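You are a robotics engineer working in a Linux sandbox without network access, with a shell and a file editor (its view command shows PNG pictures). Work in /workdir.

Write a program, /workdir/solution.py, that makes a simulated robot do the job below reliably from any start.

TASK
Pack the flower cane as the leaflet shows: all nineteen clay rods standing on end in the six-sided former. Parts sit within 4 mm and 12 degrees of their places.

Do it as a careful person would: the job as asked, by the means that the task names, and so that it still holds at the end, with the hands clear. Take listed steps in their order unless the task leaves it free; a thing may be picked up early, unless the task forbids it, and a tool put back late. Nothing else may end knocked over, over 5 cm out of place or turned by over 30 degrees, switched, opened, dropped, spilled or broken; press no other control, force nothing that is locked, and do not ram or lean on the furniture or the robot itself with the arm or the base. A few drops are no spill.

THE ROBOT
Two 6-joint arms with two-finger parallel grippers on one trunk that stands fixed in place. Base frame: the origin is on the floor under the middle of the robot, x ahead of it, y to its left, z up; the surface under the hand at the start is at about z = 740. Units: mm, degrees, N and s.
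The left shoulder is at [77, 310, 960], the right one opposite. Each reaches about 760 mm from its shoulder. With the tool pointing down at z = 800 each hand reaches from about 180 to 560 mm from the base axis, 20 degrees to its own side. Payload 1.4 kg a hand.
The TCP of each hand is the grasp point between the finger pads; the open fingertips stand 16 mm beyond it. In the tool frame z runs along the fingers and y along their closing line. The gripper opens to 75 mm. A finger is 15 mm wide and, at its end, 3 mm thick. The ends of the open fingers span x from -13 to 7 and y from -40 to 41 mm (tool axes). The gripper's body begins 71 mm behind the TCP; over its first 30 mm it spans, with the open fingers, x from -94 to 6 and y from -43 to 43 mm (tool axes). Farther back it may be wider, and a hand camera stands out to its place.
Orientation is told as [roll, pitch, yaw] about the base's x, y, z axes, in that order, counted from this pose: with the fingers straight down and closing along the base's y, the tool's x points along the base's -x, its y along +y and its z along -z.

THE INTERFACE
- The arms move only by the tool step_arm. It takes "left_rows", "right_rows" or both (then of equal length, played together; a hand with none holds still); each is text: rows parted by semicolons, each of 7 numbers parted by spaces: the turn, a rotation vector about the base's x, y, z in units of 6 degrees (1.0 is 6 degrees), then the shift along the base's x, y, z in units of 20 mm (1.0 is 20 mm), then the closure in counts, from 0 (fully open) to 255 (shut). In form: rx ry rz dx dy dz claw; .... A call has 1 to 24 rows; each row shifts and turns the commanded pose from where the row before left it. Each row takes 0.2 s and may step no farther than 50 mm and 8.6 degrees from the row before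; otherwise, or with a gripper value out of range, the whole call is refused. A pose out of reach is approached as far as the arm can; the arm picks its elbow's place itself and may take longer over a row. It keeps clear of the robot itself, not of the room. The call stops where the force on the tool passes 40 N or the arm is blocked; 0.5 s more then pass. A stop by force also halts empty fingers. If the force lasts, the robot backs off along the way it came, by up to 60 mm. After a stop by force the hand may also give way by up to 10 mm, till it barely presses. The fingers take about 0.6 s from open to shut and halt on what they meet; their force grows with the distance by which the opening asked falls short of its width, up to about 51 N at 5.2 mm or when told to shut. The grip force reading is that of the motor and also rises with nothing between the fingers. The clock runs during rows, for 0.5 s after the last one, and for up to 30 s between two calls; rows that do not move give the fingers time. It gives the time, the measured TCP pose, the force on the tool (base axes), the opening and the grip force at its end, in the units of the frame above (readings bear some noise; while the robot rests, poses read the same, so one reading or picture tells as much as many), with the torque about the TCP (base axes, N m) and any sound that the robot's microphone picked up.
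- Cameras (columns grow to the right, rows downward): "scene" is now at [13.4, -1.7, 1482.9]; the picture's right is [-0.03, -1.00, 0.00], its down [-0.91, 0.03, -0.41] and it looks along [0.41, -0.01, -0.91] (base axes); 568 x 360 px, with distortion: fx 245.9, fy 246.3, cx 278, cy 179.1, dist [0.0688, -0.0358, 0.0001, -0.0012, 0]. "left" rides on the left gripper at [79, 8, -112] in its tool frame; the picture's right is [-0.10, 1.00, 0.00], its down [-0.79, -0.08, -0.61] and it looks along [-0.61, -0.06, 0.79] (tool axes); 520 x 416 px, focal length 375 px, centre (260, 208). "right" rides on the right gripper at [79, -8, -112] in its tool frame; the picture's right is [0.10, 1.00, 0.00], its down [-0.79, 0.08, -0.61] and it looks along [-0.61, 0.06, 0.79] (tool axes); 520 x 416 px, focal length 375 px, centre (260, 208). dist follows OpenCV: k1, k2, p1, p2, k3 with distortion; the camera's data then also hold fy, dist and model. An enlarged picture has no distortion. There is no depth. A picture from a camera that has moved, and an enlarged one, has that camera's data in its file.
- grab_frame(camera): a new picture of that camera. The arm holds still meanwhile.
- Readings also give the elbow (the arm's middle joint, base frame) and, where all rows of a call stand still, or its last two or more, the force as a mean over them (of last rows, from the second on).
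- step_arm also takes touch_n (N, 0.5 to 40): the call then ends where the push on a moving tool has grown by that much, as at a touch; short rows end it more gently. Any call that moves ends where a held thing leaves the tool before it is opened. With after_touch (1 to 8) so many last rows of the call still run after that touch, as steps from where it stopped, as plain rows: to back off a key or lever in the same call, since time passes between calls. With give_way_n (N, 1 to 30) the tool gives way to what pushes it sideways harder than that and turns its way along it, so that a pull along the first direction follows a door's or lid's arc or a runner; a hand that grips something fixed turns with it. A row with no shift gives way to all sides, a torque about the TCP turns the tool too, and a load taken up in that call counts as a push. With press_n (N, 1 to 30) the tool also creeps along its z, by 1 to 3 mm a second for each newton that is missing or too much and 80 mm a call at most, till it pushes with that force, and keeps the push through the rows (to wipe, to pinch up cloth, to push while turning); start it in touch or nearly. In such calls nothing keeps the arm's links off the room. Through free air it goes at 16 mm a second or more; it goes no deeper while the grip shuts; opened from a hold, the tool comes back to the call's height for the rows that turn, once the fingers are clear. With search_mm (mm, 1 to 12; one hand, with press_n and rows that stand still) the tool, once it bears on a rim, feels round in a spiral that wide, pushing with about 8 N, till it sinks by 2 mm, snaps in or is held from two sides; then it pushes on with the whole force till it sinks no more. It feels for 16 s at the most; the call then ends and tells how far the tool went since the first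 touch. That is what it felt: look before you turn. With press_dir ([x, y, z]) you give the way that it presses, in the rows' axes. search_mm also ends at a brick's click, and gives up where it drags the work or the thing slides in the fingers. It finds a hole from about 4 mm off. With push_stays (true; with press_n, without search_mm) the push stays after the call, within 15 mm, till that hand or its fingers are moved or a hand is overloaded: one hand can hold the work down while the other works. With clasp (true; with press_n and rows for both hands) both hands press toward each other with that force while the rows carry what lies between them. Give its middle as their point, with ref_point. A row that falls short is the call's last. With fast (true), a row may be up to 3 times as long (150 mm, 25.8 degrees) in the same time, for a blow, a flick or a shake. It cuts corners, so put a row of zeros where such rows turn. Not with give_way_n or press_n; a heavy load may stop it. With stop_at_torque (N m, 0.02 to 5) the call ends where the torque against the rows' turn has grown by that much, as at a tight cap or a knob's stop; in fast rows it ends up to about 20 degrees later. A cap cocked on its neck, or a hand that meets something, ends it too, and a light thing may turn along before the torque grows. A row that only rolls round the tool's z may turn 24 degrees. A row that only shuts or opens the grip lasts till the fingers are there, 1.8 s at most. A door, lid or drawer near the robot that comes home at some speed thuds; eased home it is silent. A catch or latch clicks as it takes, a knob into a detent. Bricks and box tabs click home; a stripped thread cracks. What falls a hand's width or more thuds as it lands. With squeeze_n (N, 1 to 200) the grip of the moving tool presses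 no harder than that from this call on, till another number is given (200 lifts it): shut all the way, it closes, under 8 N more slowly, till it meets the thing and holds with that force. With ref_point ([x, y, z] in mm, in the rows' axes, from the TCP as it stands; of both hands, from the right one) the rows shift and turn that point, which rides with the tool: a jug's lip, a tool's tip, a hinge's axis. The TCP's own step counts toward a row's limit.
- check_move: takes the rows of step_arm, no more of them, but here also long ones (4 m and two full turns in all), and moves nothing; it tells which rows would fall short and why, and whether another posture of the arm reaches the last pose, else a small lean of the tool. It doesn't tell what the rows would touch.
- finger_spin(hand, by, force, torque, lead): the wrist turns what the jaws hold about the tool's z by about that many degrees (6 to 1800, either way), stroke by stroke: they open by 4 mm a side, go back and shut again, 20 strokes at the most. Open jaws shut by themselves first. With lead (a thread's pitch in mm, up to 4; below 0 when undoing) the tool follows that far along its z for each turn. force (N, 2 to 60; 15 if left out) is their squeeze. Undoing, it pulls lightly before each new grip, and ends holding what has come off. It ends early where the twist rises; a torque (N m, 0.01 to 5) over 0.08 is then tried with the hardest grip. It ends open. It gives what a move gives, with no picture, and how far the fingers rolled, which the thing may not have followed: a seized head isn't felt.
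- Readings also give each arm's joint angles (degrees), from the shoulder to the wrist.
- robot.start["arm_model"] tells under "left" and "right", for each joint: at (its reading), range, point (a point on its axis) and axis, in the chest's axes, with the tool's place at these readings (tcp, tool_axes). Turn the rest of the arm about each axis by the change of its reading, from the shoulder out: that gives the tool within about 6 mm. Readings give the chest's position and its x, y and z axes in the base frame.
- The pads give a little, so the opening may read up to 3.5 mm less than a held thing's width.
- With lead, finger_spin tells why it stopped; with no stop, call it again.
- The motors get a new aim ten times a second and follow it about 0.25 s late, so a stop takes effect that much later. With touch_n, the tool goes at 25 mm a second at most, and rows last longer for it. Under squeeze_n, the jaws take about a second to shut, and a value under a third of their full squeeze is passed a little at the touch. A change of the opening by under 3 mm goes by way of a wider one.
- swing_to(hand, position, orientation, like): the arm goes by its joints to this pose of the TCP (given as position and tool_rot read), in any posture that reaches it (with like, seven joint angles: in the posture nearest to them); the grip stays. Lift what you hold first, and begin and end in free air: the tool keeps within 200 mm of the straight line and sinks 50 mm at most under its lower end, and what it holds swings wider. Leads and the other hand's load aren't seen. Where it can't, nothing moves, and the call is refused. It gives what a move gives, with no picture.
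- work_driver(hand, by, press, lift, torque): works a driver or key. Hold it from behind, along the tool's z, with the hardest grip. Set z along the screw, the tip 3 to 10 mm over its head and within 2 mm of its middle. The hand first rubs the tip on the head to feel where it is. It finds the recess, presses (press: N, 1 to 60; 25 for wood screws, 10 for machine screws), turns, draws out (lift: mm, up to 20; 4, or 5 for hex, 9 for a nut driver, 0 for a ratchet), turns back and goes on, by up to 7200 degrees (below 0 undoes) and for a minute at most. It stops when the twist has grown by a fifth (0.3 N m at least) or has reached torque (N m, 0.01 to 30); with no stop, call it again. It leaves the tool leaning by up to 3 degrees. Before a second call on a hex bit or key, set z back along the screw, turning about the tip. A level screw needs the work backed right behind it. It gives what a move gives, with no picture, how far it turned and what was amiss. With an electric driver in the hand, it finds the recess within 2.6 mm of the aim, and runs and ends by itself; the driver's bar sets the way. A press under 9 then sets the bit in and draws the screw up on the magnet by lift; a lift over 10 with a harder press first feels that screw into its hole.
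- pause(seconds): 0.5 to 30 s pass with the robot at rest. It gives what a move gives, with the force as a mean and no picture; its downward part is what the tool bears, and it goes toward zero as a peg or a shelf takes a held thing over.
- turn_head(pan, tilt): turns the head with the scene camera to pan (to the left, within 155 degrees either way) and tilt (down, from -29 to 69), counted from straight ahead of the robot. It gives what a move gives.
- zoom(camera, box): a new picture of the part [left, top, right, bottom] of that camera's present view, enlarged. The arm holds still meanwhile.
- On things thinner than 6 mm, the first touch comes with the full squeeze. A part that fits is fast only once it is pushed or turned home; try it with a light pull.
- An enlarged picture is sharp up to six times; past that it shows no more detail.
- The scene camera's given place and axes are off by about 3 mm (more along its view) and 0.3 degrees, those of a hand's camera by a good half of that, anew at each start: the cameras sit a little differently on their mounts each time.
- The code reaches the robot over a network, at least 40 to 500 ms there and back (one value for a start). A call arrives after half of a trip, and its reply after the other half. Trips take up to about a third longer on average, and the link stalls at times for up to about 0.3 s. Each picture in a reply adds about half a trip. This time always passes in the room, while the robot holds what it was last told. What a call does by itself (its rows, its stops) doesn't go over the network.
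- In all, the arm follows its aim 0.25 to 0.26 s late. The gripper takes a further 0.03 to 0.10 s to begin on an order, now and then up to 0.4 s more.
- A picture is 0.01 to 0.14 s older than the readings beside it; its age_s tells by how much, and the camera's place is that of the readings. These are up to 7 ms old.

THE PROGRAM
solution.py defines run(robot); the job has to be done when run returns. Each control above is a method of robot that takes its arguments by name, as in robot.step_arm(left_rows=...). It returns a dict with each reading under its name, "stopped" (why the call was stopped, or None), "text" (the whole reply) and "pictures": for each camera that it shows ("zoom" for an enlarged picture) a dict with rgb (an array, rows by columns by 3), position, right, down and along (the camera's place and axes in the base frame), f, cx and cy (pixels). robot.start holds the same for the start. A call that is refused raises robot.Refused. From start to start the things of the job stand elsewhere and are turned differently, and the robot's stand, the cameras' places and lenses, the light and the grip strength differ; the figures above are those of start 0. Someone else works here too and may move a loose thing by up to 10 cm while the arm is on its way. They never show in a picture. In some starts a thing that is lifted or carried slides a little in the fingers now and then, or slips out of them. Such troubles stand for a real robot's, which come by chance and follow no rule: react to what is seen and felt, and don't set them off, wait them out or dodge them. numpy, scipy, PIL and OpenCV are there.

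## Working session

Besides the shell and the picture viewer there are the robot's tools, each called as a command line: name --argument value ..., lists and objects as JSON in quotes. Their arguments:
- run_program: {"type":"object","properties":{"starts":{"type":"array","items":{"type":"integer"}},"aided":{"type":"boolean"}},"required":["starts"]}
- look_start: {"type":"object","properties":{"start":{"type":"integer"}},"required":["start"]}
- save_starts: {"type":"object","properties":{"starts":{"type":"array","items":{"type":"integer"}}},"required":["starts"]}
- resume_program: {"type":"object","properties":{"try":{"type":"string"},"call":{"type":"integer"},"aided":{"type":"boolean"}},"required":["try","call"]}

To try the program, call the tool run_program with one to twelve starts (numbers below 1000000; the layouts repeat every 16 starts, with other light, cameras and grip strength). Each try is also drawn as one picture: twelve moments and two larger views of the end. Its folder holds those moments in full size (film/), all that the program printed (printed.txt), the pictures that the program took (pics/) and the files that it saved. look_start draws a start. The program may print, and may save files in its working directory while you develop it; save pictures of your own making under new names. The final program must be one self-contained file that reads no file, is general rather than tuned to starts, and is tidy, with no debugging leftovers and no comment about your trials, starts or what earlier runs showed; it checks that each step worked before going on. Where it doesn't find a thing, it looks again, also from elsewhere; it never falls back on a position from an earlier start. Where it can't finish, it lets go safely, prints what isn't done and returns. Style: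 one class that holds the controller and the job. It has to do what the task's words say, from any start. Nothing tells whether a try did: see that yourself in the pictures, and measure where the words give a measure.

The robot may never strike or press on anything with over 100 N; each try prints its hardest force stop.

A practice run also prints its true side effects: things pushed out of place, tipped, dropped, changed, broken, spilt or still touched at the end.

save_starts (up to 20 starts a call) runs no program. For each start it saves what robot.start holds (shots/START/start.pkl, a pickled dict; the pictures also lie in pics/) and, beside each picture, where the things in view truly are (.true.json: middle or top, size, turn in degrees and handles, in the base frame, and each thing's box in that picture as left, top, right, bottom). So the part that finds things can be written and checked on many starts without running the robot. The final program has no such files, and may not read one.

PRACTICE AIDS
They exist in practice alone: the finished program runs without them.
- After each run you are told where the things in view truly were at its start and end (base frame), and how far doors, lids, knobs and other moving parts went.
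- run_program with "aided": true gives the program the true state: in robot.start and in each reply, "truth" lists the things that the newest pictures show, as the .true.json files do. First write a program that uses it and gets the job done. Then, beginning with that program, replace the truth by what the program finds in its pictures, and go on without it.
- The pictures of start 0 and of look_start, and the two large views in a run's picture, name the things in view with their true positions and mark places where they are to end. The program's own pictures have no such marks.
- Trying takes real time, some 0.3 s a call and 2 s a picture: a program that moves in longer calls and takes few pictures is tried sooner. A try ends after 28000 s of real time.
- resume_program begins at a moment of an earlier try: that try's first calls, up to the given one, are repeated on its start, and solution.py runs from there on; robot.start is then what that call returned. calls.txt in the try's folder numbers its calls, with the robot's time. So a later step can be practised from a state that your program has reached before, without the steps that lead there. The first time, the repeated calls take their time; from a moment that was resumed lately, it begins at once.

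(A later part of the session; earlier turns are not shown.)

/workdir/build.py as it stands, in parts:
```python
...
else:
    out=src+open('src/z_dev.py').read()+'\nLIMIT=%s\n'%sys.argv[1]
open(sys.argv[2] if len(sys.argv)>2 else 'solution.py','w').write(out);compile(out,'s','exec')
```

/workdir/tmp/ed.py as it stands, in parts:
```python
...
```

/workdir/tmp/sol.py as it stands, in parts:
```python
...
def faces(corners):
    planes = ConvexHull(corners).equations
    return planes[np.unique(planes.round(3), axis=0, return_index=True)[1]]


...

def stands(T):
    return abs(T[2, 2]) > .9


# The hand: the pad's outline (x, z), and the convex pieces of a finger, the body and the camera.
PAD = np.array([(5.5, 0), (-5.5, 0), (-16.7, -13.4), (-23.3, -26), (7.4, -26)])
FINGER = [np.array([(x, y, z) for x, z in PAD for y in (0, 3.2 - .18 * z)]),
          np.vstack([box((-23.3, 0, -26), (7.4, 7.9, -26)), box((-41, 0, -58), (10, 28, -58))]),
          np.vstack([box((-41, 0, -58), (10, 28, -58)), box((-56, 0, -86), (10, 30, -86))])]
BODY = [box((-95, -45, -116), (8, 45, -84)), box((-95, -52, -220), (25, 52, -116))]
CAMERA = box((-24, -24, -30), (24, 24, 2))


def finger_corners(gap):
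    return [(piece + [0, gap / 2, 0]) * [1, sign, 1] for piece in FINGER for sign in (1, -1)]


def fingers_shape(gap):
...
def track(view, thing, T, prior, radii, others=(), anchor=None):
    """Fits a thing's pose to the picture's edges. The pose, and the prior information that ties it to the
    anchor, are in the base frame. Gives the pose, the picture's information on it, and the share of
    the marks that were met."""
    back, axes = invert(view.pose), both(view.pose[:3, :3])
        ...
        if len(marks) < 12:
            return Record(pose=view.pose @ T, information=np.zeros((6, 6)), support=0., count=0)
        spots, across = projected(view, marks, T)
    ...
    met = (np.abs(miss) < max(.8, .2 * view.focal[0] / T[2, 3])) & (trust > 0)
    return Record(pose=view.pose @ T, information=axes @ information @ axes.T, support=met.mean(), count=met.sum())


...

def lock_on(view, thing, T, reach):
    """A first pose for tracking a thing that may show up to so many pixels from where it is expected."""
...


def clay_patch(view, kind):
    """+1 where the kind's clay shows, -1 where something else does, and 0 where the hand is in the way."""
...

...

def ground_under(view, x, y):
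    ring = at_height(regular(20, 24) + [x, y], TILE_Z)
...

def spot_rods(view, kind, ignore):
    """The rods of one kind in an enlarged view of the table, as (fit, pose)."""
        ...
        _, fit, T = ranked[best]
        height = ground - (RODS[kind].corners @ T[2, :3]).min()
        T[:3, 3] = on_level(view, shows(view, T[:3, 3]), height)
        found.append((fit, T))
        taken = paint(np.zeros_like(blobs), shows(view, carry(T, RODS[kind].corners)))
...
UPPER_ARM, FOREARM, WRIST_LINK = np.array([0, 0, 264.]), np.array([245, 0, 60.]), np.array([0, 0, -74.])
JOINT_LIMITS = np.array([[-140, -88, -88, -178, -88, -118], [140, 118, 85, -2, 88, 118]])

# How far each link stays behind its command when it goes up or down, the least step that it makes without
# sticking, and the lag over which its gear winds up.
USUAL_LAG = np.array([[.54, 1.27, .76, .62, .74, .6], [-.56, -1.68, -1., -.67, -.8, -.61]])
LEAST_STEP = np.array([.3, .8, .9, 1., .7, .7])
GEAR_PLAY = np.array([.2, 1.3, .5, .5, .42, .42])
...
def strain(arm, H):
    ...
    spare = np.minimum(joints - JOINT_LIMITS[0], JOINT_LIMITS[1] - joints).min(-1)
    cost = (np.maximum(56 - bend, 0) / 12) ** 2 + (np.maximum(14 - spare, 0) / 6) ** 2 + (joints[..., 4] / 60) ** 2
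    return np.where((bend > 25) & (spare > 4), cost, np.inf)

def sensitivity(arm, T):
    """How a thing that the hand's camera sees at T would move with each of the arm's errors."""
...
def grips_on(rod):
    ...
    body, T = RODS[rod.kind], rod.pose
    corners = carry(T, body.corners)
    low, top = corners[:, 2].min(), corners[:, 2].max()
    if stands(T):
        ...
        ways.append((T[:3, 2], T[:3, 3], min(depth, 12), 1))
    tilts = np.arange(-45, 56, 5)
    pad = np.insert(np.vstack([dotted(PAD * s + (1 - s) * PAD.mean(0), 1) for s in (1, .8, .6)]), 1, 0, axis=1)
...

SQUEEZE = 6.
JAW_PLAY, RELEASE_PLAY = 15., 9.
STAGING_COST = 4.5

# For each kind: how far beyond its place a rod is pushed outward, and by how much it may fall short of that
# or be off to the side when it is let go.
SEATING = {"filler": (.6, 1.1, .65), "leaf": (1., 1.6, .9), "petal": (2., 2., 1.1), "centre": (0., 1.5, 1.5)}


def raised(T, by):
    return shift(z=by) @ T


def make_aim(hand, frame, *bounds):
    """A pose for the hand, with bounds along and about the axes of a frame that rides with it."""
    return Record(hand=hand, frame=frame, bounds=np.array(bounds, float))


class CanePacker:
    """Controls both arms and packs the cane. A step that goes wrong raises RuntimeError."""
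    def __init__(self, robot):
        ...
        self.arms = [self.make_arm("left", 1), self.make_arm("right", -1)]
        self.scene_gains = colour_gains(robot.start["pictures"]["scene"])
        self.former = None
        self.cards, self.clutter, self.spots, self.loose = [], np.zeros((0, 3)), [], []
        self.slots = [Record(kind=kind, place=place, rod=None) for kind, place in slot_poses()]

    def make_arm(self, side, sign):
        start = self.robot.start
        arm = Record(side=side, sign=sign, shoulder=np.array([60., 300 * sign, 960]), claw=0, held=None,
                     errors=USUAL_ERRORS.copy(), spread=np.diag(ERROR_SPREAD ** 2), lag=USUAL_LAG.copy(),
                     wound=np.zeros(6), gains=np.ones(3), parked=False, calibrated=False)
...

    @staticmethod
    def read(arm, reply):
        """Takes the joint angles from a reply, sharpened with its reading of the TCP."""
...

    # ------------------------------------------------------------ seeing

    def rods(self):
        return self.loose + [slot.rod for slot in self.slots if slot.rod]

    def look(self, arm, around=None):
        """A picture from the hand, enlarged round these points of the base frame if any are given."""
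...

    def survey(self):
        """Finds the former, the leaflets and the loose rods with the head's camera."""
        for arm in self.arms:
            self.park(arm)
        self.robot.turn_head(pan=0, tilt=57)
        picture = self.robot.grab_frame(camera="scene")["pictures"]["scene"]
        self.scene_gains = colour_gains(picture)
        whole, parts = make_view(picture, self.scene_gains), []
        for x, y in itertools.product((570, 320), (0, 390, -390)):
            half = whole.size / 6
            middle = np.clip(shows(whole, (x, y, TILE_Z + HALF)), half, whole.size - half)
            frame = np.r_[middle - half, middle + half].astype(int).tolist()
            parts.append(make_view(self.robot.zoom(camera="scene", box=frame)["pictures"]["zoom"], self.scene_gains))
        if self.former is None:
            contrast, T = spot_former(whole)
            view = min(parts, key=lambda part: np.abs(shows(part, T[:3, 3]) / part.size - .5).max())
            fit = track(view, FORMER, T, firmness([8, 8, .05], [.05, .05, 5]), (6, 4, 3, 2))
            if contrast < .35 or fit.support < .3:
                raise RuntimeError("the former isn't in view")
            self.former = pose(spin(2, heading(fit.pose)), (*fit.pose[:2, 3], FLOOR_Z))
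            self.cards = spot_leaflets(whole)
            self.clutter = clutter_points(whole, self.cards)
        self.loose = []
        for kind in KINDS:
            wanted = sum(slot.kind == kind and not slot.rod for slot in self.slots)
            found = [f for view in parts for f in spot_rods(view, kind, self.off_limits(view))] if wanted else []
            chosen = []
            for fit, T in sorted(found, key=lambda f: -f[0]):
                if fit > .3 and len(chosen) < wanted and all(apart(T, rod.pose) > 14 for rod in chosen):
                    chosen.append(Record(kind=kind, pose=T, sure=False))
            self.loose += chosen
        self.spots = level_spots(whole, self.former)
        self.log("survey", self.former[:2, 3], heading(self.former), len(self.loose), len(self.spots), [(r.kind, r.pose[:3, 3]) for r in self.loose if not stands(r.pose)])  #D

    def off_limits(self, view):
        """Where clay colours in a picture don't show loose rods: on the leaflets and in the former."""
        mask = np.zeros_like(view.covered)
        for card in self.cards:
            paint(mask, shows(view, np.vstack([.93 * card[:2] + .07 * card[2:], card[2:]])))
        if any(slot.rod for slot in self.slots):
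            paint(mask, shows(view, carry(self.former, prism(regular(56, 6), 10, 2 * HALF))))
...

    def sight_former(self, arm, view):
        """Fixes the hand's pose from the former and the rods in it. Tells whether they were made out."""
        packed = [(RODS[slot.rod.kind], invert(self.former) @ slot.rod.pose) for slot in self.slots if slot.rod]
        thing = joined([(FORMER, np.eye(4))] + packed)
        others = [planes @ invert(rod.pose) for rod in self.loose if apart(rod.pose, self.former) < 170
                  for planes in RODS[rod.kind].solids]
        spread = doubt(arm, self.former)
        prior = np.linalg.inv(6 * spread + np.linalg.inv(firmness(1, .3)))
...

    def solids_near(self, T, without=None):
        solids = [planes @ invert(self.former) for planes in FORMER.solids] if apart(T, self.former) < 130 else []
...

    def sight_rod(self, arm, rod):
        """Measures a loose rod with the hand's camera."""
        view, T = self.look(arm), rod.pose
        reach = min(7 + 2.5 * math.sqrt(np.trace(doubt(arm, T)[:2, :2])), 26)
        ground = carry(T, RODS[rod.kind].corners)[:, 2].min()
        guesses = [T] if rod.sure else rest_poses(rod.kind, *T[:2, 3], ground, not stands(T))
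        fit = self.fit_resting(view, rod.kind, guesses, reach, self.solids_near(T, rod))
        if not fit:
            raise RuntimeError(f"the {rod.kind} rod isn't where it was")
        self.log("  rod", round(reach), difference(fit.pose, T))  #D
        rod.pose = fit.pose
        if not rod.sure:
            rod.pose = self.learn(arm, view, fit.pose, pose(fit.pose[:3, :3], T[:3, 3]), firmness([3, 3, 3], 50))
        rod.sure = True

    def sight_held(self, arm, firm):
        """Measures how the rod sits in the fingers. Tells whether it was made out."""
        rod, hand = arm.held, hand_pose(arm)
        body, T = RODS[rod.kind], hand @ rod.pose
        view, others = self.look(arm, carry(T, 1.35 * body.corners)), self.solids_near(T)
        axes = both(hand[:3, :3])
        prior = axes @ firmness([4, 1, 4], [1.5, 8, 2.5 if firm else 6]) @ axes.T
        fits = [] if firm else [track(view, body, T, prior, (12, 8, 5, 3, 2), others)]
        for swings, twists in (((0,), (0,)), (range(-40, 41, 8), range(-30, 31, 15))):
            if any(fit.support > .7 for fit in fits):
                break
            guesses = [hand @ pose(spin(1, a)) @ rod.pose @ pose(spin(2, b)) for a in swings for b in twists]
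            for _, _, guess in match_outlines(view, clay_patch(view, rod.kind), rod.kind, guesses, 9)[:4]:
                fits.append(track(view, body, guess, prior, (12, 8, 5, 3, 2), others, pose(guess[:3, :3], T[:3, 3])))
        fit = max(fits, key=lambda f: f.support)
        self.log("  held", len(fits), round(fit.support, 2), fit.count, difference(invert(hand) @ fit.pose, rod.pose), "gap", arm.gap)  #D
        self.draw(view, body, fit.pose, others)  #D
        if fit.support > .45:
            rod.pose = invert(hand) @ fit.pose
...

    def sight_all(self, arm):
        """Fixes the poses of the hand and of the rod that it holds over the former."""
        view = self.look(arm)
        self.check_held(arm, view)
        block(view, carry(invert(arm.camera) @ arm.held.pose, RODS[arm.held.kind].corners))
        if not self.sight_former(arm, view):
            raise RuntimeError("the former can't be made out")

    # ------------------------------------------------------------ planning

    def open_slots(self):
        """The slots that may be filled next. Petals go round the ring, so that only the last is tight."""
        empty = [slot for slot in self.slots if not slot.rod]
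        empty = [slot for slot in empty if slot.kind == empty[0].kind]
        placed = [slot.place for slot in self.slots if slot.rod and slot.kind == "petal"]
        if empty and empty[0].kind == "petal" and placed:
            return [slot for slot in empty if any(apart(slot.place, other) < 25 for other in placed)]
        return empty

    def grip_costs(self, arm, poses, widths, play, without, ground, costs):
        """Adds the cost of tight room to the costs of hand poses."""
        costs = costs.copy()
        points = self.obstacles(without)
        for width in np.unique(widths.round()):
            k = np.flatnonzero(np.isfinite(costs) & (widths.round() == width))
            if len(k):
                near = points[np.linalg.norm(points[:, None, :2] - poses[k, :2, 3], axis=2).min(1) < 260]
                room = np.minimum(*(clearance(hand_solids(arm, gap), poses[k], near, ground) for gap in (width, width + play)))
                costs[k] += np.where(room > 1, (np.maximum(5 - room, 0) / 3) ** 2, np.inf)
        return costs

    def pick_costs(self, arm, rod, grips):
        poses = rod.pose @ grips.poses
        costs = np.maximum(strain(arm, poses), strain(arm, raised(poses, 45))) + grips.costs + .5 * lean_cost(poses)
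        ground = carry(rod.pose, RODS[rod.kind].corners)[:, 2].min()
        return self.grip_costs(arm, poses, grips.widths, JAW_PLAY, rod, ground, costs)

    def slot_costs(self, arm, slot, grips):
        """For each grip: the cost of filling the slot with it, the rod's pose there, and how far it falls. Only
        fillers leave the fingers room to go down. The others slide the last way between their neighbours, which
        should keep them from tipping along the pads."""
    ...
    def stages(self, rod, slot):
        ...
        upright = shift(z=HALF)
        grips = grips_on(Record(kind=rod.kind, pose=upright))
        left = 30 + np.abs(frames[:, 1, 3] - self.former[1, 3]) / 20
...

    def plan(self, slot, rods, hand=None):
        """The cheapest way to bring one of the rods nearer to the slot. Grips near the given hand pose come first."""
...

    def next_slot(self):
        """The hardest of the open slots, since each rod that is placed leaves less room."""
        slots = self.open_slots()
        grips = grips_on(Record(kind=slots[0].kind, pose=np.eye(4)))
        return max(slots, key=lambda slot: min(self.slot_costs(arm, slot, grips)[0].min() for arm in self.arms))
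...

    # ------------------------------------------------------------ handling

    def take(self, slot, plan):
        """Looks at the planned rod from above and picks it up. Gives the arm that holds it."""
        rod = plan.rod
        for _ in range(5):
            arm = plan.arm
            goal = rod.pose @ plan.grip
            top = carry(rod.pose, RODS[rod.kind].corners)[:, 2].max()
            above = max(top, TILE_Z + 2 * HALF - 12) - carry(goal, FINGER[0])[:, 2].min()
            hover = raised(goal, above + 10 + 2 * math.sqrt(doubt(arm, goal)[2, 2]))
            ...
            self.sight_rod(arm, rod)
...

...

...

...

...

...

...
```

View /workdir/tmp/m1.png

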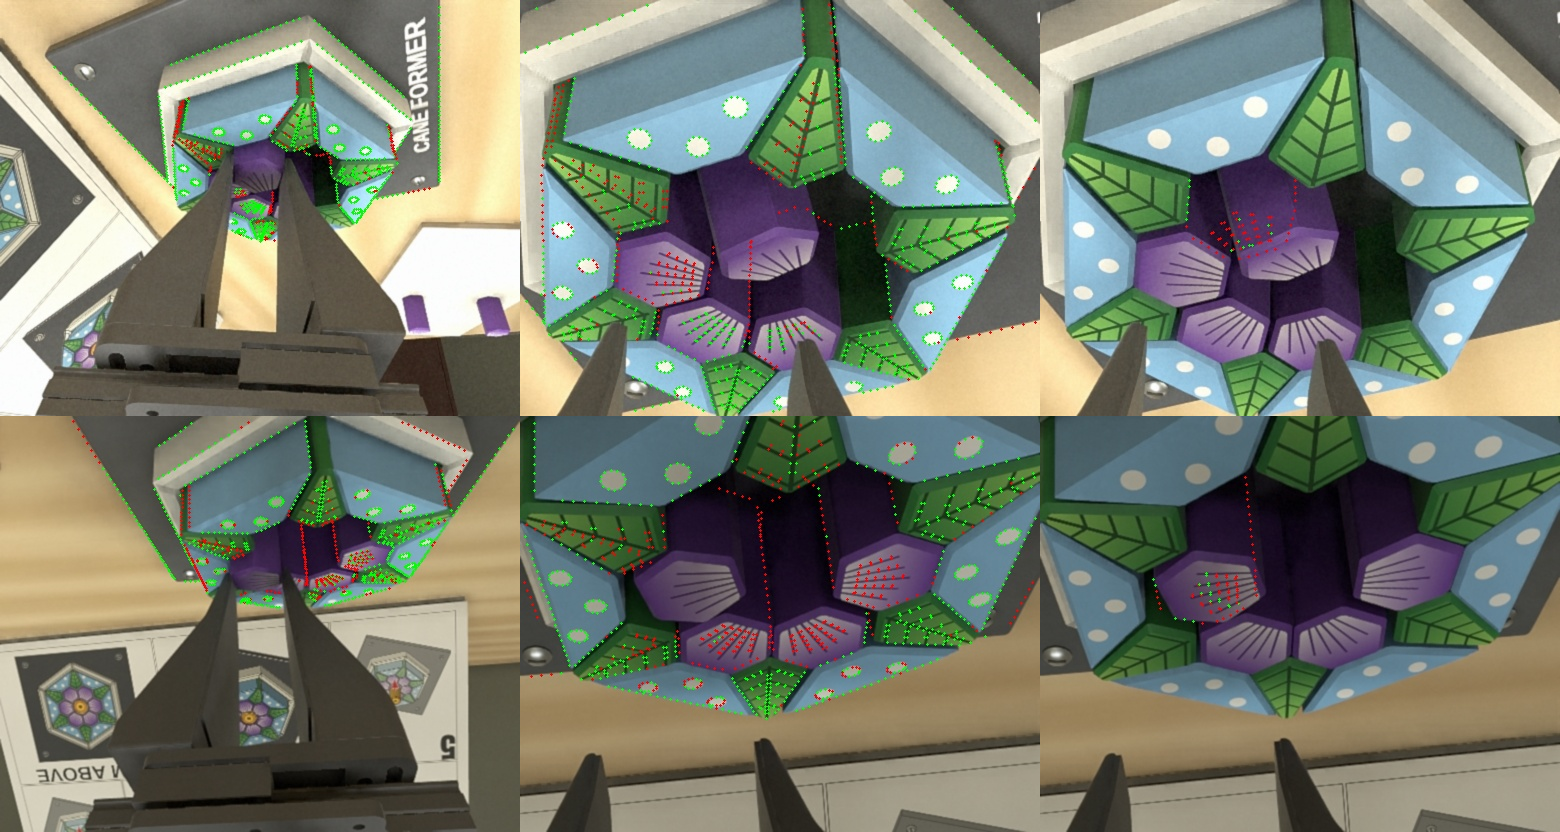

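```bash
cd /workdir && cp -r src src_020 && cat >> tmp/t_probe3.py <<'EOF'
print()
for X,Z in (((205,190,178,178,178,178),(850,840,880,880,880,880)),((205,188,178,178,178,178),(850,835,860,860,860,860)),((208,190,180,180,180,180),(840,840,870,870,870,870))):
    room=np.maximum(W[...,0]-X,W[...,2]-Z).min(1)
    print(np.percentile(room[L],[5,25,50,75,90,95,100]).round(),'free<15 %.2f'%(room[~L]<15).mean())
EOF
python tmp/t_probe3.py | tail -3; cat tmp/t_plan.py
```

```text
[-25. -16. -12.  -1.   0.  11.  16.] free<15 0.15
[-25. -13. -11.  -1.  11.  18.  36.] free<15 0.12
[-28. -14. -10.  -4.   8.   8.  26.] free<15 0.15
import sys,glob,os
os.system('python build.py 19 tmp/sol.py');exec(open('tmp/sol.py').read())
class Fake:
    Refused=KeyError
    def __init__(s,st,log):
        s.start=st;s.calls=[];s.P=[l for l in log if l[0]=='grab_frame'][0][2];s.Z=[l[2] for l in log if l[0]=='zoom' and l[1]['camera']=='scene']
    def turn_head(s,**k):pass
    def grab_frame(s,**k):return s.P
    def zoom(s,**k):return s.Z.pop(0)
for f in sorted(glob.glob('runs/01[01]*/log.pkl')):
    if sys.argv[1:] and f[14:17] not in sys.argv[1:]: continue
    st,log=pickle.load(open(f,'rb'));j=Dev(Fake(st,log));j.log=lambda *a:0;t0=time.time()
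    for a in j.arms:a.parked=True
    j.survey();out=[]
    while j.open_slots():
        slot=j.next_slot();rods=[r for r in j.loose if r.kind==slot.kind];s=''
        for _ in range(4):
            try:p=j.plan(slot,rods)
            except RuntimeError as e: s+='FAIL';p=None;break
            for a in j.arms:a.parked=a is not p.arm
            s+=p.arm.side[0].upper()+'%d'%np.degrees(np.arcsin(-(p.rod.pose@p.grip)[2,0])).round()+('' if stands(p.rod.pose) else 'ly')+('w' if p.width>30 else 'n' if p.width<18 and slot.kind=='leaf' else '')
            j.loose=[r for r in j.loose if r is not p.rod]
            if p.direct: s+=':%.0f'%p.cost;break
            g=Record(poses=p.grip[None],widths=np.array([p.width]),costs=np.zeros(1))
            c,_,pl,rest=j.best_staging(p.arm,p.rod,g,np.zeros(1),*j.stages(p.rod,slot));lean=np.linalg.norm(difference(pl,rest)[3:]);rest=rest@END_OVER_END if rest[2,2]<-.9 else rest
            rods=[Record(kind=slot.kind,pose=rest,sure=False)];j.loose+=rods;s+='>' if lean<1 else '(%.0f)>'%lean
        slot.rod=Record(kind=slot.kind,pose=j.former@slot.place);out.append(s)
    print(f[14:17],j.former[:2,3].round(),len(j.spots),'%.0fs'%(time.time()-t0),' '.join(out),flush=True)
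```

```bash
cd /workdir && cat > tmp/e1.py <<'EOF'
exec(open('tmp/ed.py').read())

# ---------------- geometry
sub(G, '''def stands(T):
    return abs(T[2, 2]) > .9
''', '''def stands(T):
    return abs(T[2, 2]) > .9


def right_way_up(T):
    return T @ END_OVER_END if T[2, 2] < 0 else T


def tilt_of(T):
    return math.degrees(math.acos(min(abs(T[2, 2]), 1)))


def heights(kind, T):
    """The lowest and the highest point of a rod."""
    z = carry(T, RODS[kind].corners)[:, 2]
    return z.min(), z.max()
''')

# ---------------- arms
sub(K, '''JOINT_LIMITS = np.array([[-140, -88, -88, -178, -88, -118], [140, 118, 85, -2, 88, 118]])
''', '''JOINT_LIMITS = np.array([[-140, -88, -88, -178, -88, -118], [140, 118, 85, -2, 88, 118]])

# Outlying points of the hand, each with the x or the z that it needs to stay off the robot's own stand.
OUTLIERS = np.array([(0, 0, 0, 205, 850), (79, 0, -126, 190, 840), (-95, 40, -86, 178, 880), (-95, -40, -86, 178, 880),
                     (0, 55, -86, 178, 880), (0, -55, -86, 178, 880)], float)
''')
between(K, '''    cost = (np.maximum(56 - bend''', '''def sensitivity''', '''    room = (carry(H, OUTLIERS[:, :3])[..., ::2] - OUTLIERS[:, 3:]).max(-1).min(-1)
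    cost = ((np.maximum(56 - bend, 0) / 12) ** 2 + (np.maximum(14 - spare, 0) / 6) ** 2 + (joints[..., 4] / 60) ** 2
            + (np.maximum(38 - room, 0) / 10) ** 2)
    return np.where((bend > 25) & (spare > 4) & (room > 20), cost, np.inf)


''')
between(K, '''    corners = carry(T, body.corners)
    low, top''', '''    tilts = np.arange(-45, 56, 5)''', '''    corners, axis = carry(T, body.corners), T[:3, 2]
    top = corners[:, 2].max()
    if stands(T):
        corners = corners[corners[:, 2] > T[2, 3]]
        depth = 11. if rod.kind == "filler" else 8.
        ways = [(T[:3, :3] @ spin(2, angle)[:, 0], carry(T, np.array([x, y, 0])) + 13 * np.sign(axis[2]) * axis, depth, cost)
                for angle, x, y, cost in body.grips]
    else:
        depth = top - (corners[:, 2] - axis[2] * body.corners[:, 2]).min() - (1. if rod.kind in ("filler", "leaf") else 2.5)
        ways = [(np.cross(UP, axis), T[:3, 3] + along * axis, depth - along * axis[2], 0) for along in (-9, -4, 4, 9)]
        if abs(axis[2]) < .25:
            ways.append((axis, T[:3, 3], min(depth, 12), 1))
''')

# ---------------- pictures
between(V, 'def lock_on(', 'def clay_patch(', '''def match_edges(view, thing, guesses, reach, others=()):
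    """Slides each guess (base frame) by up to so many pixels to where its marks lie on the picture's edges.
    Gives the poses, best first."""
    level = np.log(view.image.mean(2) + 15)
    slopes = [cv2.GaussianBlur(cv2.Sobel(level, cv2.CV_32F, *d), (0, 0), 1.5) for d in ((1, 0), (0, 1))]
    moves = np.stack(np.meshgrid(*[np.arange(-reach, reach + 1, 2.)] * 2), -1).reshape(-1, 1, 2)
    others, found = [planes @ view.pose for planes in others], []
    for T in invert(view.pose) @ np.array(guesses):
        marks = visible_marks(view, thing, T, others)
        marks = marks[::1 + len(marks) // 300]
        if len(marks) >= 12:
            spots, across = projected(view, marks, T)
            slope = sum(sample(g, spots + moves, cv2.BORDER_CONSTANT) * n for g, n in zip(slopes, across.T))
            score = np.clip(np.where(marks[:, 15] == PRINT, slope, np.abs(slope)), -1.2, 1.2).sum(1) / (len(marks) + 15)
            found.append((score.max(), view.pose @ slid_to(view, T, pixels(view, T[:3, 3]) + moves[score.argmax(), 0])))
    return [T for _, T in sorted(found, key=lambda f: -f[0])]


def lock_on(view, thing, T, reach):
    """A first pose for tracking a level thing that may show up to so many pixels from where it is expected."""
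    sight = T[:3, 3] - view.pose[:3, 3]
    guesses = [pose(spin(2, angle * reach / 8) @ T[:3, :3], T[:3, 3] + sight * depth * reach / 1000)
               for angle in np.linspace(-1, 1, 7) for depth in (-1, 0, 1)]
    return (match_edges(view, thing, guesses, reach) + [T])[0]


def grounded(view, kind, T, ground):
    """A rod's pose, moved along the line of sight until it touches the ground."""
    return pose(T[:3, :3], on_level(view, shows(view, T[:3, 3]), T[2, 3] + ground - heights(kind, T)[0]))


''')
sub(V, '''        height = ground - (RODS[kind].corners @ T[2, :3]).min()
        T[:3, 3] = on_level(view, shows(view, T[:3, 3]), height)
''', '''        T = grounded(view, kind, T, ground)
''')
sub(V, '''def ground_under(''', '''def fit_resting(view, kind, guesses, reach, others):
    """The fits of a rod that rests level, from among the guesses, best first."""
    ranked = match_outlines(view, clay_patch(view, kind), kind, guesses, reach)
    tried, fits = [], []
    for area, share, T in ranked:
        if len(tried) == 6 or area < .85 * ranked[0][0] or share < .2:
            break
        if all(np.linalg.norm(turn_of(T[:3, :3] @ other[:3, :3].T)) >= 22 for other in tried):
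            tried.append(T)
            prior = firmness(6, [1, 1, 1 if kind == "centre" and stands(T) else 10])
            fit = track(view, RODS[kind], T, prior, (7, 5, 3, 2, 2), others)
            fit.pose = pose(spin(2, heading(fit.pose @ invert(T))) @ T[:3, :3], fit.pose[:3, 3])
            fit.score = fit.support + area / ranked[0][0] + (.6 * pale_end(view, fit.pose) if kind == "petal" and stands(T) else 0)
            fits.append(fit)
    return sorted(fits, key=lambda fit: -fit.score)


def fit_askew(view, evidence, kind, places, reach, others):
    """The best fit of a rod near one of the places, turned in any way."""
    turns = [spin(2, yaw) @ spin(1, tilt) @ spin(2, twist - yaw) for tilt in range(0, 91, 18)
             for yaw in np.linspace(0, 180 if tilt == 90 else 360, min(1 + tilt // 3, 10 if tilt == 90 else 18), endpoint=False)
             for twist in (range(0, 360, 24) if kind != "centre" else [0])]
    ranked = [found for place in places for found in match_outlines(view, evidence, kind, pose(turns, place), reach)[:40]]
    fits = [track(view, RODS[kind], T, firmness(12, 12), (14, 10, 7, 5, 3, 2, 2), others) for _, _, T in ranked]
    return max(fits, key=lambda fit: fit.support * fit.count / (fit.count + 20))


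def fit_packed(view, kind, T, place, others):
    """The fit of a rod in the former that stood at T, and may since have shifted, turned or tipped inward."""
    fits = [track(view, RODS[kind], T, firmness(1.5, [1, 1, 4]), (8, 5, 3, 2), others)]
    if fits[0].support < .65 and fits[0].visible >= 40:
        leans = [(0, 0)] + list(itertools.product((8, 16, 24, 32), (-50, -25, 0, 25, 50)))
        guesses = [place @ pose(spin(2, way) @ spin(1, -lean) @ spin(2, yaw - way)) for lean, way in leans
                   for yaw in (range(-21, 22, 7) if kind != "centre" else [0])]
        guesses = [guess @ shift(-.25 * tilt_of(guess)) for guess in guesses]
        reach = round(6 * view.focal[0] / np.linalg.norm(view.pose[:3, 3] - T[:3, 3]))
        starts = match_edges(view, RODS[kind], guesses, reach, others)
        starts = starts[:6] + [start for start in starts[6:] if tilt_of(start) < 4][:2]
        fits += [track(view, RODS[kind], start, firmness(1.5, [1, 1, 4] if tilt_of(start) < 4 else 5), (5, 3, 2, 2), others)
                 for start in starts]
    return max(fits, key=lambda fit: fit.support * fit.count / (fit.count + 10) - .004 * min(tilt_of(fit.pose), 12))


def convincing(fit):
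    return fit.support > .45 and fit.count > 20


def ground_under(''')
sub(V, "support=0., count=0)", "support=0., count=0, visible=0)")
sub(V, '''    return Record(pose=view.pose @ T, information=axes @ information @ axes.T, support=met.mean(), count=met.sum())''',
 '''    return Record(pose=view.pose @ T, information=axes @ information @ axes.T,
                  support=met.mean(), count=met.sum(), visible=len(met))''')
sub(V, '''    """Fits a thing's pose to the picture's edges. The pose, and the prior information that ties it to the
    anchor, are in the base frame. Gives the pose, the picture's information on it, and the share of
    the marks that were met."""''', '''    """Fits a thing's pose to the picture's edges. The pose, and the prior information that ties it to the
    anchor, are in the base frame. Gives the pose, the picture's information on it, and the share and the
    count of the visible marks that were met."""''')
EOF
python tmp/e1.py && cat > tmp/t_pack.py <<'EOF'
import sys,glob,os
os.system('python build.py 19 tmp/sol.py');exec(open('tmp/sol.py').read())
exec(open('tmp/t_true.py').read().split("exec(open('tmp/sol.py').read())")[1].split("if __name__")[0])
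from PIL import Image
def pic(run,calls,n):
    name,k,r=calls[n]; (c,p),=r['pictures'].items(); p=dict(p)
    f=[x for x in glob.glob(run+'/pics/*_%s.png'%c) if int(os.path.basename(x).split('_')[0])==n+OFF]
    p['rgb']=np.array(Image.open(f[0]).convert('RGB')); return p
EOF
ls runs/020_start101/pics | sed -n 1,30p | tr '\n' ' '; grep -n zoom runs/020_start101/calls.txt | head -12; ls runs/020_start101/pics | grep zoom | grep png | head -12;  ls runs/020_start101/pics | wc -l
```

```text
000_left.json 000_left.png 000_right.json 000_right.png 000_scene.json 000_scene.png 010_scene.json 010_scene.png 011_zoom.json 011_zoom.png 012_zoom.json 012_zoom.png 013_zoom.json 013_zoom.png 014_zoom.json 014_zoom.png 015_zoom.json 015_zoom.png 016_zoom.json 016_zoom.png 019_left.json 019_left.png 020_left.json 020_left.png 022_left.json 022_left.png 026_left.json 026_left.png 030_left.json 030_left.png 9:9 17.5 s zoom
10:10 17.8 s zoom
11:11 18.0 s zoom
12:12 18.3 s zoom
13:13 18.5 s zoom
14:14 18.8 s zoom
46:46 103.3 s zoom
63:63 133.8 s zoom
73:73 155.6 s zoom
92:92 194.8 s zoom
102:102 218.1 s zoom
126:126 267.1 s zoom
011_zoom.png
012_zoom.png
013_zoom.png
014_zoom.png
015_zoom.png
016_zoom.png
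059_zoom.png
080_zoom.png
092_zoom.png
115_zoom.png
126_zoom.png
154_zoom.png
376
```

```bash
cd /workdir && cat > tmp/e2.py <<'EOF'
exec(open('tmp/ed.py').read())
between(J, 'SQUEEZE = 6.', 'def raised(', '''SQUEEZE = 6.
JAW_PLAY, TIGHT_PLAY = 15., 9.
STAGING_COST = 4.5
SETBACKS = 30

# For each kind: how far beyond its place a rod is pushed outward, and by how much it may fall short of that
# or be off to the side when it is let go.
SEATING = {"filler": (.6, 1.1, .65), "leaf": (1., 1.6, .9), "petal": (2., 2., 1.1), "centre": (0., 1.5, 1.5)}

# A packed rod is mended if it is farther inward, outward or aside than this, or more tilted or turned.
FAULTS = {"filler": (1.5, 3, 3.4, 5, 5), "leaf": (1.5, 3, 2.6, 5, 6), "petal": (.9, 3.3, 2.8, 5, 7), "centre": (3, 3, 3, 5, 360)}

# How far outward of its place the fingers centre to pinch a rod, and their gap then: a petal is pinched
# together with the filler behind it.
PINCHES = {"filler": (.4, 14.4), "leaf": (.6, 26.9), "petal": (8.1, 33.7)}


''')
sub(J, '''class CanePacker:''', '''def make_rod(kind, T):
    """A rod at this pose. It is sure once a hand's camera has measured it there."""
    return Record(kind=kind, pose=right_way_up(T), sure=False, mends=0)


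class CanePacker:''')
sub(J, '''        self.cards, self.clutter, self.spots, self.loose = [], np.zeros((0, 3)), [], []
''', '''        self.cards, self.clutter, self.spots, self.loose, self.misses = [], np.zeros((0, 3)), [], [], []
        self.setbacks = 0
''')
sub(J, "claw=0, held=None,\n", "claw=0, held=None, failures=[],\n")

between(J, '''    def survey(self):''', '''    def sight_former(''', '''    def survey(self):
        """Finds the former, the leaflets and the loose rods with the head's camera, turned a little otherwise
        after each setback."""
        for arm in self.arms:
            self.park(arm)
        pan, tilt = ((0, 57), (6, 55), (-6, 59), (-5, 54), (5, 60))[self.setbacks % 5]
        self.robot.turn_head(pan=pan, tilt=tilt)
        picture = self.robot.grab_frame(camera="scene")["pictures"]["scene"]
        gains = colour_gains(picture)
        whole, parts = make_view(picture, gains), []
        for x, y in itertools.product((570, 320), (0, 390, -390)):
            half = whole.size / 6
            middle = np.clip(shows(whole, (x, y, TILE_Z + HALF)), half, whole.size - half)
            frame = np.r_[middle - half, middle + half].astype(int).tolist()
            parts.append(make_view(self.robot.zoom(camera="scene", box=frame)["pictures"]["zoom"], gains))
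        if self.former is None:
            contrast, T = spot_former(whole)
            view = min(parts, key=lambda part: np.abs(shows(part, T[:3, 3]) / part.size - .5).max())
            fit = track(view, FORMER, T, firmness([8, 8, .05], [.05, .05, 5]), (6, 4, 3, 2))
            if contrast < .35 or fit.support < .3:
                raise RuntimeError("the former isn't in view")
            self.former = pose(spin(2, heading(fit.pose)), (*fit.pose[:2, 3], FLOOR_Z))
        self.cards = max(spot_leaflets(whole), self.cards, key=len)
        self.clutter = clutter_points(whole, self.cards)
        self.spots = level_spots(whole, self.former)
        self.loose = []
        cane = carry(self.former, prism(regular(56, 6), 10, 2 * HALF))
        for kind in KINDS:
            found = [(fit - .25 * sum(miss.kind == kind and apart(miss.pose, T) < 15 for miss in self.misses), T)
                     for view in parts if self.missing(kind) > 0
                     for fit, T in spot_rods(view, kind, paint(self.printed(view), shows(view, cane)))]
            for fit, T in sorted(found, key=lambda f: -f[0]):
                if fit > .3 and self.missing(kind) > 0 and all(apart(T, rod.pose) > 14 for rod in self.stock(kind)):
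                    self.loose.append(make_rod(kind, T))
        self.log("survey", self.former[:2, 3], heading(self.former), len(self.loose), len(self.spots), [(r.kind, r.pose[:3, 3]) for r in self.loose if not stands(r.pose)])  #D

    def printed(self, view):
        """Where the leaflets show in a picture: their clay colours are only print."""
        mask = np.zeros_like(view.covered)
        for card in self.cards:
            corners = np.vstack([.93 * card[:2] + .07 * card[2:], card[2:]])
            points = carry(invert(view.pose), np.linspace(corners[[0, 0, 1, 2]], corners[[1, 2, 3, 3]], 30).reshape(-1, 3))
            if (points[:, 2] > 60).any():
                paint(mask, pixels(view, points[points[:, 2] > 60]))
        return mask

    def face(self, arm, target, yaw):
        """Turns the hand's camera on a point, from the side that the yaw gives. Tells whether there was room."""
        bearing = math.degrees(math.atan2(*(target - arm.shoulder)[1::-1]))
        tilts, ranges = (a.ravel() for a in np.meshgrid(np.arange(-10, 46, 5), np.arange(240, 540, 15)))
        poses = level_pose(bearing + yaw, tilts, target)
        poses[:, :3, 3] -= poses[:, :3, :3] @ arm.camera[:3, 3] + (poses[:, :3, :3] @ [-.4, 0, .92]) * ranges[:, None]
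        cost = strain(arm, poses) + ranges / 40 + ((tilts - 15) / 20) ** 2
        cost[clearance(hand_solids(arm, 75), poses, self.obstacles(), TILE_Z) < 25] = np.inf
        if np.isfinite(cost.min()):
            self.travel(arm, poses[cost.argmin()], 75)
        return np.isfinite(cost.min())

    def calibrate(self, arm):
        """Learns where the fingertips are in the hand's picture, and the arm's errors from views of the former."""
        self.travel(arm, level_pose(-25 * arm.sign, 0, (290, 170 * arm.sign, 880)), 75)
        arm.gains = colour_gains(self.look(arm).picture)
        for step in range(4):
            view = self.look(arm)
            view.blockers, fingers, hand = [], fingers_shape(arm.gap), hand_pose(arm)
            fit = track(view, fingers, hand, firmness(4, .15), (9, 6, 4, 3, 2, 2))
            self.log("fingers", fit.support, (invert(hand) @ fit.pose)[:3, 3])  #D
            self.draw(view, fingers, fit.pose)  #D
            if fit.support > .7 - .03 * self.setbacks:
                arm.camera = invert(pose(hand[:3, :3], fit.pose[:3, 3])) @ view.pose
                break
            self.cross(arm, level_pose(-25 * arm.sign, 0, (250 + 40 * step, 40 * step * arm.sign, 880)))
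        else:
            raise RuntimeError(f"the {arm.side} fingertips can't be made out")
        seen = 0
        for yaw in (0, 55, -55, 25, -25):
            if seen < 3 and self.face(arm, self.former[:3, 3], yaw):
                seen += self.sight_former(arm, self.look(arm))
        if not seen:
            raise RuntimeError(f"the {arm.side} hand doesn't find the former")
        arm.calibrated = True
        self.log("calibrated", arm.side, arm.errors)  #D

''')
sub(J, '''        self.scene_gains = colour_gains(robot.start["pictures"]["scene"])
''', '')
sub(J, '''    def look(self, arm, around=None):''', '''    def packed(self):
        return [slot for slot in self.slots if slot.rod]

    def stock(self, kind):
        return [rod for rod in self.loose if rod.kind == kind]

    def missing(self, kind):
        """How many rods of a kind are known neither in the former nor on the table."""
        return sum(slot.kind == kind and not slot.rod for slot in self.slots) - len(self.stock(kind))

    def look(self, arm, around=None):''')
sub(J, "return self.loose + [slot.rod for slot in self.slots if slot.rod]", "return self.loose + [slot.rod for slot in self.packed()]")
sub(J, '''        packed = [(RODS[slot.rod.kind], invert(self.former) @ slot.rod.pose) for slot in self.slots if slot.rod]
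        thing = joined([(FORMER, np.eye(4))] + packed)
        others = [planes @ invert(rod.pose) for rod in self.loose if apart(rod.pose, self.former) < 170
                  for planes in RODS[rod.kind].solids]
''', '''        packed = [slot.rod for slot in self.packed() if slot.rod.sure]
        thing = joined([(FORMER, np.eye(4))] + [(RODS[rod.kind], invert(self.former) @ rod.pose) for rod in packed])
        others = [planes @ invert(rod.pose) for rod in self.rods() for planes in RODS[rod.kind].solids
                  if apart(rod.pose, self.former) < 170 and all(rod is not other for other in packed)]
''')
between(J, '''    def fit_resting(''', '''    def solids_near(''', '')
between(J, '''    def sight_rod(''', '''    def sight_held(''', '''    def sight_rod(self, arm, rod):
        """Measures a loose rod with the hand's camera."""
        view, T, others = self.look(arm), rod.pose, self.solids_near(rod.pose, rod)
        reach = min(7 + 2.5 * math.sqrt(np.trace(doubt(arm, T)[:2, :2])), 26)
        guesses = [T] if rod.sure else rest_poses(rod.kind, *T[:2, 3], heights(rod.kind, T)[0], not stands(T))
        fits = fit_resting(view, rod.kind, guesses, reach, others)[:1]
        self.log("  fits", rod.kind, [(round(float(f.support), 2), round(heading(f.pose)) if stands(f.pose) else "ly") for f in fits])  #D
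        if not fits or fits[0].support < .65:
            fit = fit_askew(view, self.unknown_clay(view, rod.kind, rod), rod.kind, [T[:3, 3]], reach, others)
            self.log("  askew", round(fit.support, 2), fit.count, round(tilt_of(fit.pose)), fit.pose[:3, 3])  #D
            if fit.support > max([.5] + [level.support + .15 for level in fits]) and apart(fit.pose, T) < reach + 10:
                fits = [fit]
        if not fits or not convincing(fits[0]):
            self.misses.append(rod)
            raise RuntimeError(f"the {rod.kind} rod isn't where it was")
        self.draw(view, RODS[rod.kind], fits[0].pose, others)  #D
        rod.pose = right_way_up(fits[0].pose)
        self.log("  rod", round(reach), difference(rod.pose, T))  #D
        if not rod.sure:
            rod.pose = self.learn(arm, view, rod.pose, pose(rod.pose[:3, :3], T[:3, 3]), firmness([3, 3, 3], 50))
        rod.sure = True

    def unknown_clay(self, view, kind, without=None):
        """The clay of one kind in a picture, less that of the known rods and of the leaflets."""
        known = self.printed(view)
        for rod in self.stock(kind) + [slot.rod for slot in self.packed() if slot.kind == kind and slot.rod.sure]:
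            corners = carry(invert(view.pose) @ rod.pose, RODS[kind].corners * (1.05 if rod.sure else 1.35))
            if rod is not without and corners[:, 2].min() > 40:
                paint(known, pixels(view, corners))
        evidence = clay_patch(view, kind)
        return np.where(known, np.minimum(evidence, 0), evidence)

''')
between(J, '''    def sight_all(''', '''    # ------------------------------------------------------------ planning''', '''    def sight_all(self, arm):
        """Fixes the poses of the hand over the former, and of the rod if it holds one."""
        view = self.look(arm)
        if arm.held:
            self.check_held(arm, view)
            block(view, carry(invert(arm.camera) @ arm.held.pose, RODS[arm.held.kind].corners))
        if not self.sight_former(arm, view):
            raise RuntimeError("the former can't be made out")

    def inspect(self, arm, slots):
        """Measures the rods in these slots from where the hand is. Gives the slots whose rods weren't made out."""
        view = self.look(arm, carry(self.former, prism(regular(50, 6), 15, 2 * HALF)))
        if not self.sight_former(arm, view):
            return slots
        unseen = []
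        for slot in sorted(slots, key=lambda slot: slot.rod.sure):
            rod, place = slot.rod, self.former @ slot.place
            fit = fit_packed(view, slot.kind, rod.pose, place, self.solids_near(rod.pose, rod))
            was = rod.pose  #D
            if not rod.sure: self.draw(view, RODS[slot.kind], fit.pose, self.solids_near(rod.pose, rod))  #D
            if convincing(fit):
                T = fit.pose if tilt_of(fit.pose) > 4 else pose(spin(2, heading(fit.pose)), fit.pose[:3, 3])
                rod.pose = grounded(view, slot.kind, T, FLOOR_Z)
            else:
                unseen.append(slot)
            if not rod.sure or np.abs(difference(rod.pose, was)[:2]).max() > .8 or (fit.visible >= 40 and fit.support < .5): self.log("  placed" if not rod.sure else "   other", slot.kind, round(heading(slot.place)), round(fit.support, 2), fit.count, difference(invert(place) @ rod.pose, np.eye(4)), "dz %.1f" % (fit.pose[2, 3] - rod.pose[2, 3]))  #D
            rod.sure = convincing(fit) or (rod.sure and fit.visible < 40)
        return unseen

    def viewpoints(self):
        """Arms and yaws from which the former can be looked at, the arm that is out first."""
        arms = sorted(self.arms, key=lambda arm: (arm.parked, -arm.sign * self.former[1, 3]))
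        yaws = np.roll((0, 60, -60, 30, -30), -self.setbacks)
        return [(arm, yaw) for arm in arms for yaw in yaws[:2]]

    def review(self, slots):
        """Looks at the rods in these slots from several sides, until each has been made out."""
        for arm, yaw in self.viewpoints():
            if slots and self.face(arm, self.former[:3, 3] + 20 * UP, yaw):
                slots = self.inspect(arm, slots)
        for slot in slots:
            slot.rod.sure = False

    def lost(self, kind):
        return self.missing(kind) + sum(slot.kind == kind and not slot.rod.sure for slot in self.packed())

    def search(self, kinds, views):
        """Looks with the hands' cameras, from each (arm, target, yaw) in turn, until no rod of these kinds is lost."""
        for arm, target, yaw in views:
            if any(self.lost(kind) > 0 for kind in kinds) and self.face(arm, target, yaw):
                view = self.look(arm)
                if np.linalg.norm(target[:2] - self.former[:2, 3]) < 60:
                    self.sight_former(arm, view)
                for kind in kinds:
                    for pixel in blobs_of(self.unknown_clay(view, kind), 150)[:4]:
                        if self.lost(kind) > 0:
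                            self.sight_stray(arm, kind, [on_level(view, pixel, z) for z in (TILE_Z + 12, FLOOR_Z + 40)])

    def sight_stray(self, arm, kind, places):
        """Looks closely at clay that no known rod accounts for. A rod that stands near a slot counts as in it."""
        view = self.look(arm, places[0] + box(-50 * np.ones(3), 50 * np.ones(3)))
        slots = [slot for slot in self.slots if slot.kind == kind and not (slot.rod and slot.rod.sure)]
        others = [planes @ invert(self.former) for planes in FORMER.solids]
        others += [planes @ invert(rod.pose) for rod in self.rods() if rod.sure for planes in RODS[rod.kind].solids]
        fit = fit_askew(view, self.unknown_clay(view, kind), kind, places, 16, others)
        self.log("  stray", kind, round(fit.support, 2), fit.count, round(tilt_of(fit.pose)), fit.pose[:3, 3])  #D
        self.draw(view, RODS[kind], fit.pose, others)  #D
        rod = make_rod(kind, fit.pose)
        known = self.stock(kind) + [slot.rod for slot in self.packed() if slot.rod.sure]
        if not convincing(fit) or any(np.linalg.norm(other.pose[:3, 3] - rod.pose[:3, 3]) < 13 for other in known):
            return
        for slot in slots:
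            step = difference(rod.pose, self.former @ slot.place)
            if np.linalg.norm(step[:3]) < 11 and tilt_of(rod.pose) < 35 and (kind == "centre" or abs(step[5]) < 30):
                slot.rod, rod.sure = rod, True
                return
        self.loose.append(rod)
        if self.missing(kind) < 0:
            min((slot for slot in slots if slot.rod), key=lambda slot: apart(slot.rod.pose, rod.pose)).rod = None

''')

# ---------------- planning
between(J, '''    def grip_costs(''', '''    def slot_costs(''', '''    def room_for(self, arm, poses, gap, without, ground):
        """The room that the hand has at these poses."""
        points = self.obstacles(without)
        near = points[np.linalg.norm(points[:, None, :2] - poses[:, :2, 3], axis=2).min(1) < 260]
        return clearance(hand_solids(arm, gap), poses, near, ground)

    @staticmethod
    def wariness(arm, poses):
        """Poses like those at which a step went wrong cost more."""
        steps = difference(poses[:, None], np.reshape(arm.failures, (-1, 4, 4)))
        return 3 * ((np.linalg.norm(steps[..., :2], axis=-1) < 25) & (np.linalg.norm(steps[..., 3:], axis=-1) < 25)).sum(1)

    def grip_costs(self, arm, poses, widths, play, without, ground, costs):
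        """Adds the cost of tight room to the costs of hand poses."""
        costs = costs + self.wariness(arm, poses)
        for width in np.unique(widths.round()):
            k = np.flatnonzero(np.isfinite(costs) & (widths.round() == width))
            if len(k):
                room = np.minimum(*(self.room_for(arm, poses[k], gap, without, ground) for gap in (width, width + play)))
                costs[k] += np.where(room > 1, (np.maximum(5 - room, 0) / 3) ** 2, np.inf)
        return costs

    def pick_costs(self, arm, rod, grips, play):
        poses = rod.pose @ grips.poses
        costs = np.maximum(strain(arm, poses), strain(arm, raised(poses, 45))) + grips.costs + .5 * lean_cost(poses)
        return self.grip_costs(arm, poses, grips.widths, play, rod, heights(rod.kind, rod.pose)[0], costs)

''')
sub(J, "RELEASE_PLAY", "TIGHT_PLAY", 9)
sub(J, '''        steps = difference(poses[:, None], np.reshape(arm.failures, (-1, 4, 4)))
        return 3 * ((np.linalg.norm(steps[..., :2], axis=-1) < 25) & (np.linalg.norm(steps[..., 3:], axis=-1) < 25)).sum(1)
''', '''        return sum(3 * ((apart(poses, failed) < 25) & (np.linalg.norm(difference(poses, failed)[:, 3:], axis=1) < 25))
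                   for failed in arm.failures)
''')
between(J, '''    def plan(self''', '''    def next_slot(''', '''    def plan(self, slot, rods, hand=None, play=JAW_PLAY):
        """The cheapest way to bring one of the rods nearer to the slot, or None. Grips near the given hand pose
        come first. Only where they have no room do the fingers open less."""
        plans, picks = [], []
        upright = grips_on(make_rod(slot.kind, np.eye(4)))
        for arm in self.arms:
            there = self.slot_costs(arm, slot, upright)[0]
            for rod in rods:
                grips = grips_on(rod)
                costs = self.pick_costs(arm, rod, grips, play) + .5 * arm.parked
                if hand is not None:
                    costs += np.minimum(np.linalg.norm(difference(rod.pose @ grips.poses, hand)[:, 3:], axis=1) / 12, 2.5) + 2 * arm.parked
                picks.append((arm, rod, grips, costs))
                if stands(rod.pose):
                    plans.append(((costs + there).min(), arm, rod, grips, (costs + there).argmin(), True))
        if min((p[0] for p in plans), default=np.inf) > STAGING_COST + 1.5:
            for arm, rod, grips, costs in sorted(picks, key=lambda p: p[3].min())[:3]:
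                cost, k, _, _ = self.best_staging(arm, rod, grips, costs, *self.stages(rod, slot))
                plans.append((cost, arm, rod, grips, k, False))
        if not any(np.isfinite(p[0]) for p in plans):
            return self.plan(slot, rods, hand, TIGHT_PLAY) if play > TIGHT_PLAY else None
        cost, arm, rod, grips, k, direct = min(plans, key=lambda p: p[0])
        self.log("plan", slot.kind, round(heading(slot.place)), arm.side, rod.pose[:3, 3], "cost %.1f width %.1f play %d" % (cost, grips.widths[k], play), direct, "tilt %.0f" % np.degrees(np.arcsin(-(rod.pose @ grips.poses[k])[2, 0])))  #D
        return Record(arm=arm, rod=rod, grip=grips.poses[k], width=grips.widths[k], gap=grips.widths[k] + play, direct=direct)

''')
sub(J, "grips_on(Record(kind=slots[0].kind, pose=np.eye(4)))", "grips_on(make_rod(slots[0].kind, np.eye(4)))")
sub(J, "grips_on(Record(kind=rod.kind, pose=upright))", "grips_on(make_rod(rod.kind, upright))")
sub(J, '''    # ------------------------------------------------------------ handling
''', '''    def offset(self, slot):
        """A packed rod's shift outward and aside from its place, its tilt, and its turn."""
        T = invert(self.former @ slot.place) @ slot.rod.pose
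        return T[0, 3], T[1, 3], tilt_of(T), heading(T) * (slot.kind != "centre")

    def fault(self, slot):
        """How badly a packed rod sits, as a share of what is put up with."""
        outward, *rest = self.offset(slot)
        return (np.r_[-outward, outward, np.abs(rest)] / FAULTS[slot.kind]).max()

    def best_touch(self, poses, costs, tests):
        """The cheapest of these hand poses in the former, with its cost and the arm. Each test is a gap, a rise
        and a rod to leave out, at which the hand needs room."""
        options = []
        for arm in self.arms:
            total = (costs + np.maximum(strain(arm, poses), strain(arm, raised(poses, 32))) + .5 * lean_cost(poses)
                     + self.wariness(arm, poses) + arm.parked)
            k = np.argsort(total)[:250]
            room = np.min([self.room_for(arm, raised(poses[k], rise), gap, rod, FLOOR_Z) for gap, rise, rod in tests], 0)
            total = total[k] + np.where(room > -1.5, np.maximum(2 - room, 0) ** 2, np.inf)
            options.append((total.min(), arm, poses[k[total.argmin()]]))
        return min(options, key=lambda option: option[0])

    def plan_pinch(self, slot):
        """The cost, the arm, the hand's pose and the opening for closing the fingers across a packed rod."""
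        middle, width = PINCHES[slot.kind]
        frame = self.former @ slot.place @ shift(middle)
        inmost = carry(invert(frame) @ slot.rod.pose, RODS[slot.kind].corners)[:, 0].min()
        gap = min(max(-2 * inmost, width) + 6, 75)
        grips = grips_on(make_rod("leaf", np.eye(4))).poses
        grips = grips[np.abs(grips[:, 0, 1]) > .99]
        moves = list(itertools.product((0, -2.5, 2.5), (1, 3, 4.5)))
        poses = np.vstack([frame @ shift(0, aside, rise) @ grips for aside, rise in moves])
        costs = np.repeat([.1 * abs(aside) + .3 * rise for aside, rise in moves], len(grips))
        return *self.best_touch(poses, costs, [(gap, 0, None), (width + 3, 0, slot.rod)]), gap

    def plan_tamp(self, slot):
        """The same for pressing a packed rod down with the shut fingertips."""
        poses = raised(self.former @ slot.place, 6) @ grips_on(make_rod("centre", np.eye(4))).poses
        return *self.best_touch(poses, np.zeros(len(poses)), [(0, 6, slot.rod)]), 0

    # ------------------------------------------------------------ handling
''')

# ---------------- handling
between(J, '''    def take(self''', '''        level = pose(spin(2, math.degrees''', '''    def take(self, slot, plan):
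        """Looks at the planned rod from above and picks it up. Gives the plan that was followed, or None if
        the rod turns out to leave the fingers no room."""
        rod = plan.rod
        for _ in range(5):
            arm, goal = plan.arm, rod.pose @ plan.grip
            above = max(heights(rod.kind, rod.pose)[1], TILE_Z + 2 * HALF - 12) - carry(goal, FINGER[0])[:, 2].min()
            self.travel(arm, raised(goal, above + 10 + 2 * math.sqrt(doubt(arm, goal)[2, 2])), plan.gap)
            self.sight_rod(arm, rod)
            plan = self.plan(slot, [rod], hand_pose(arm))
            if not plan:
                return None
            goal = rod.pose @ plan.grip
            step = difference(goal, hand_pose(arm))
            if plan.arm is arm and np.linalg.norm(step[:2]) < 12 and np.linalg.norm(step[3:]) < 14 and abs(arm.gap - plan.gap) < 3:
                break
        else:
            raise RuntimeError(f"the {rod.kind} rod can't be approached")
        above = max(heights(rod.kind, rod.pose)[1], TILE_Z + 2 * HALF - 12) - carry(goal, FINGER[0])[:, 2].min()
''')
sub(J, "        return arm, plan.direct\n", "        return plan\n")
between(J, '''    def let_go(''', '''    @staticmethod
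    def held_grip''', '''    def let_go(self, arm, gap):
        """Opens the fingers to this gap and lifts them clear."""
        hand, arm.held = hand_pose(arm), None
        self.jaws(arm, gap)
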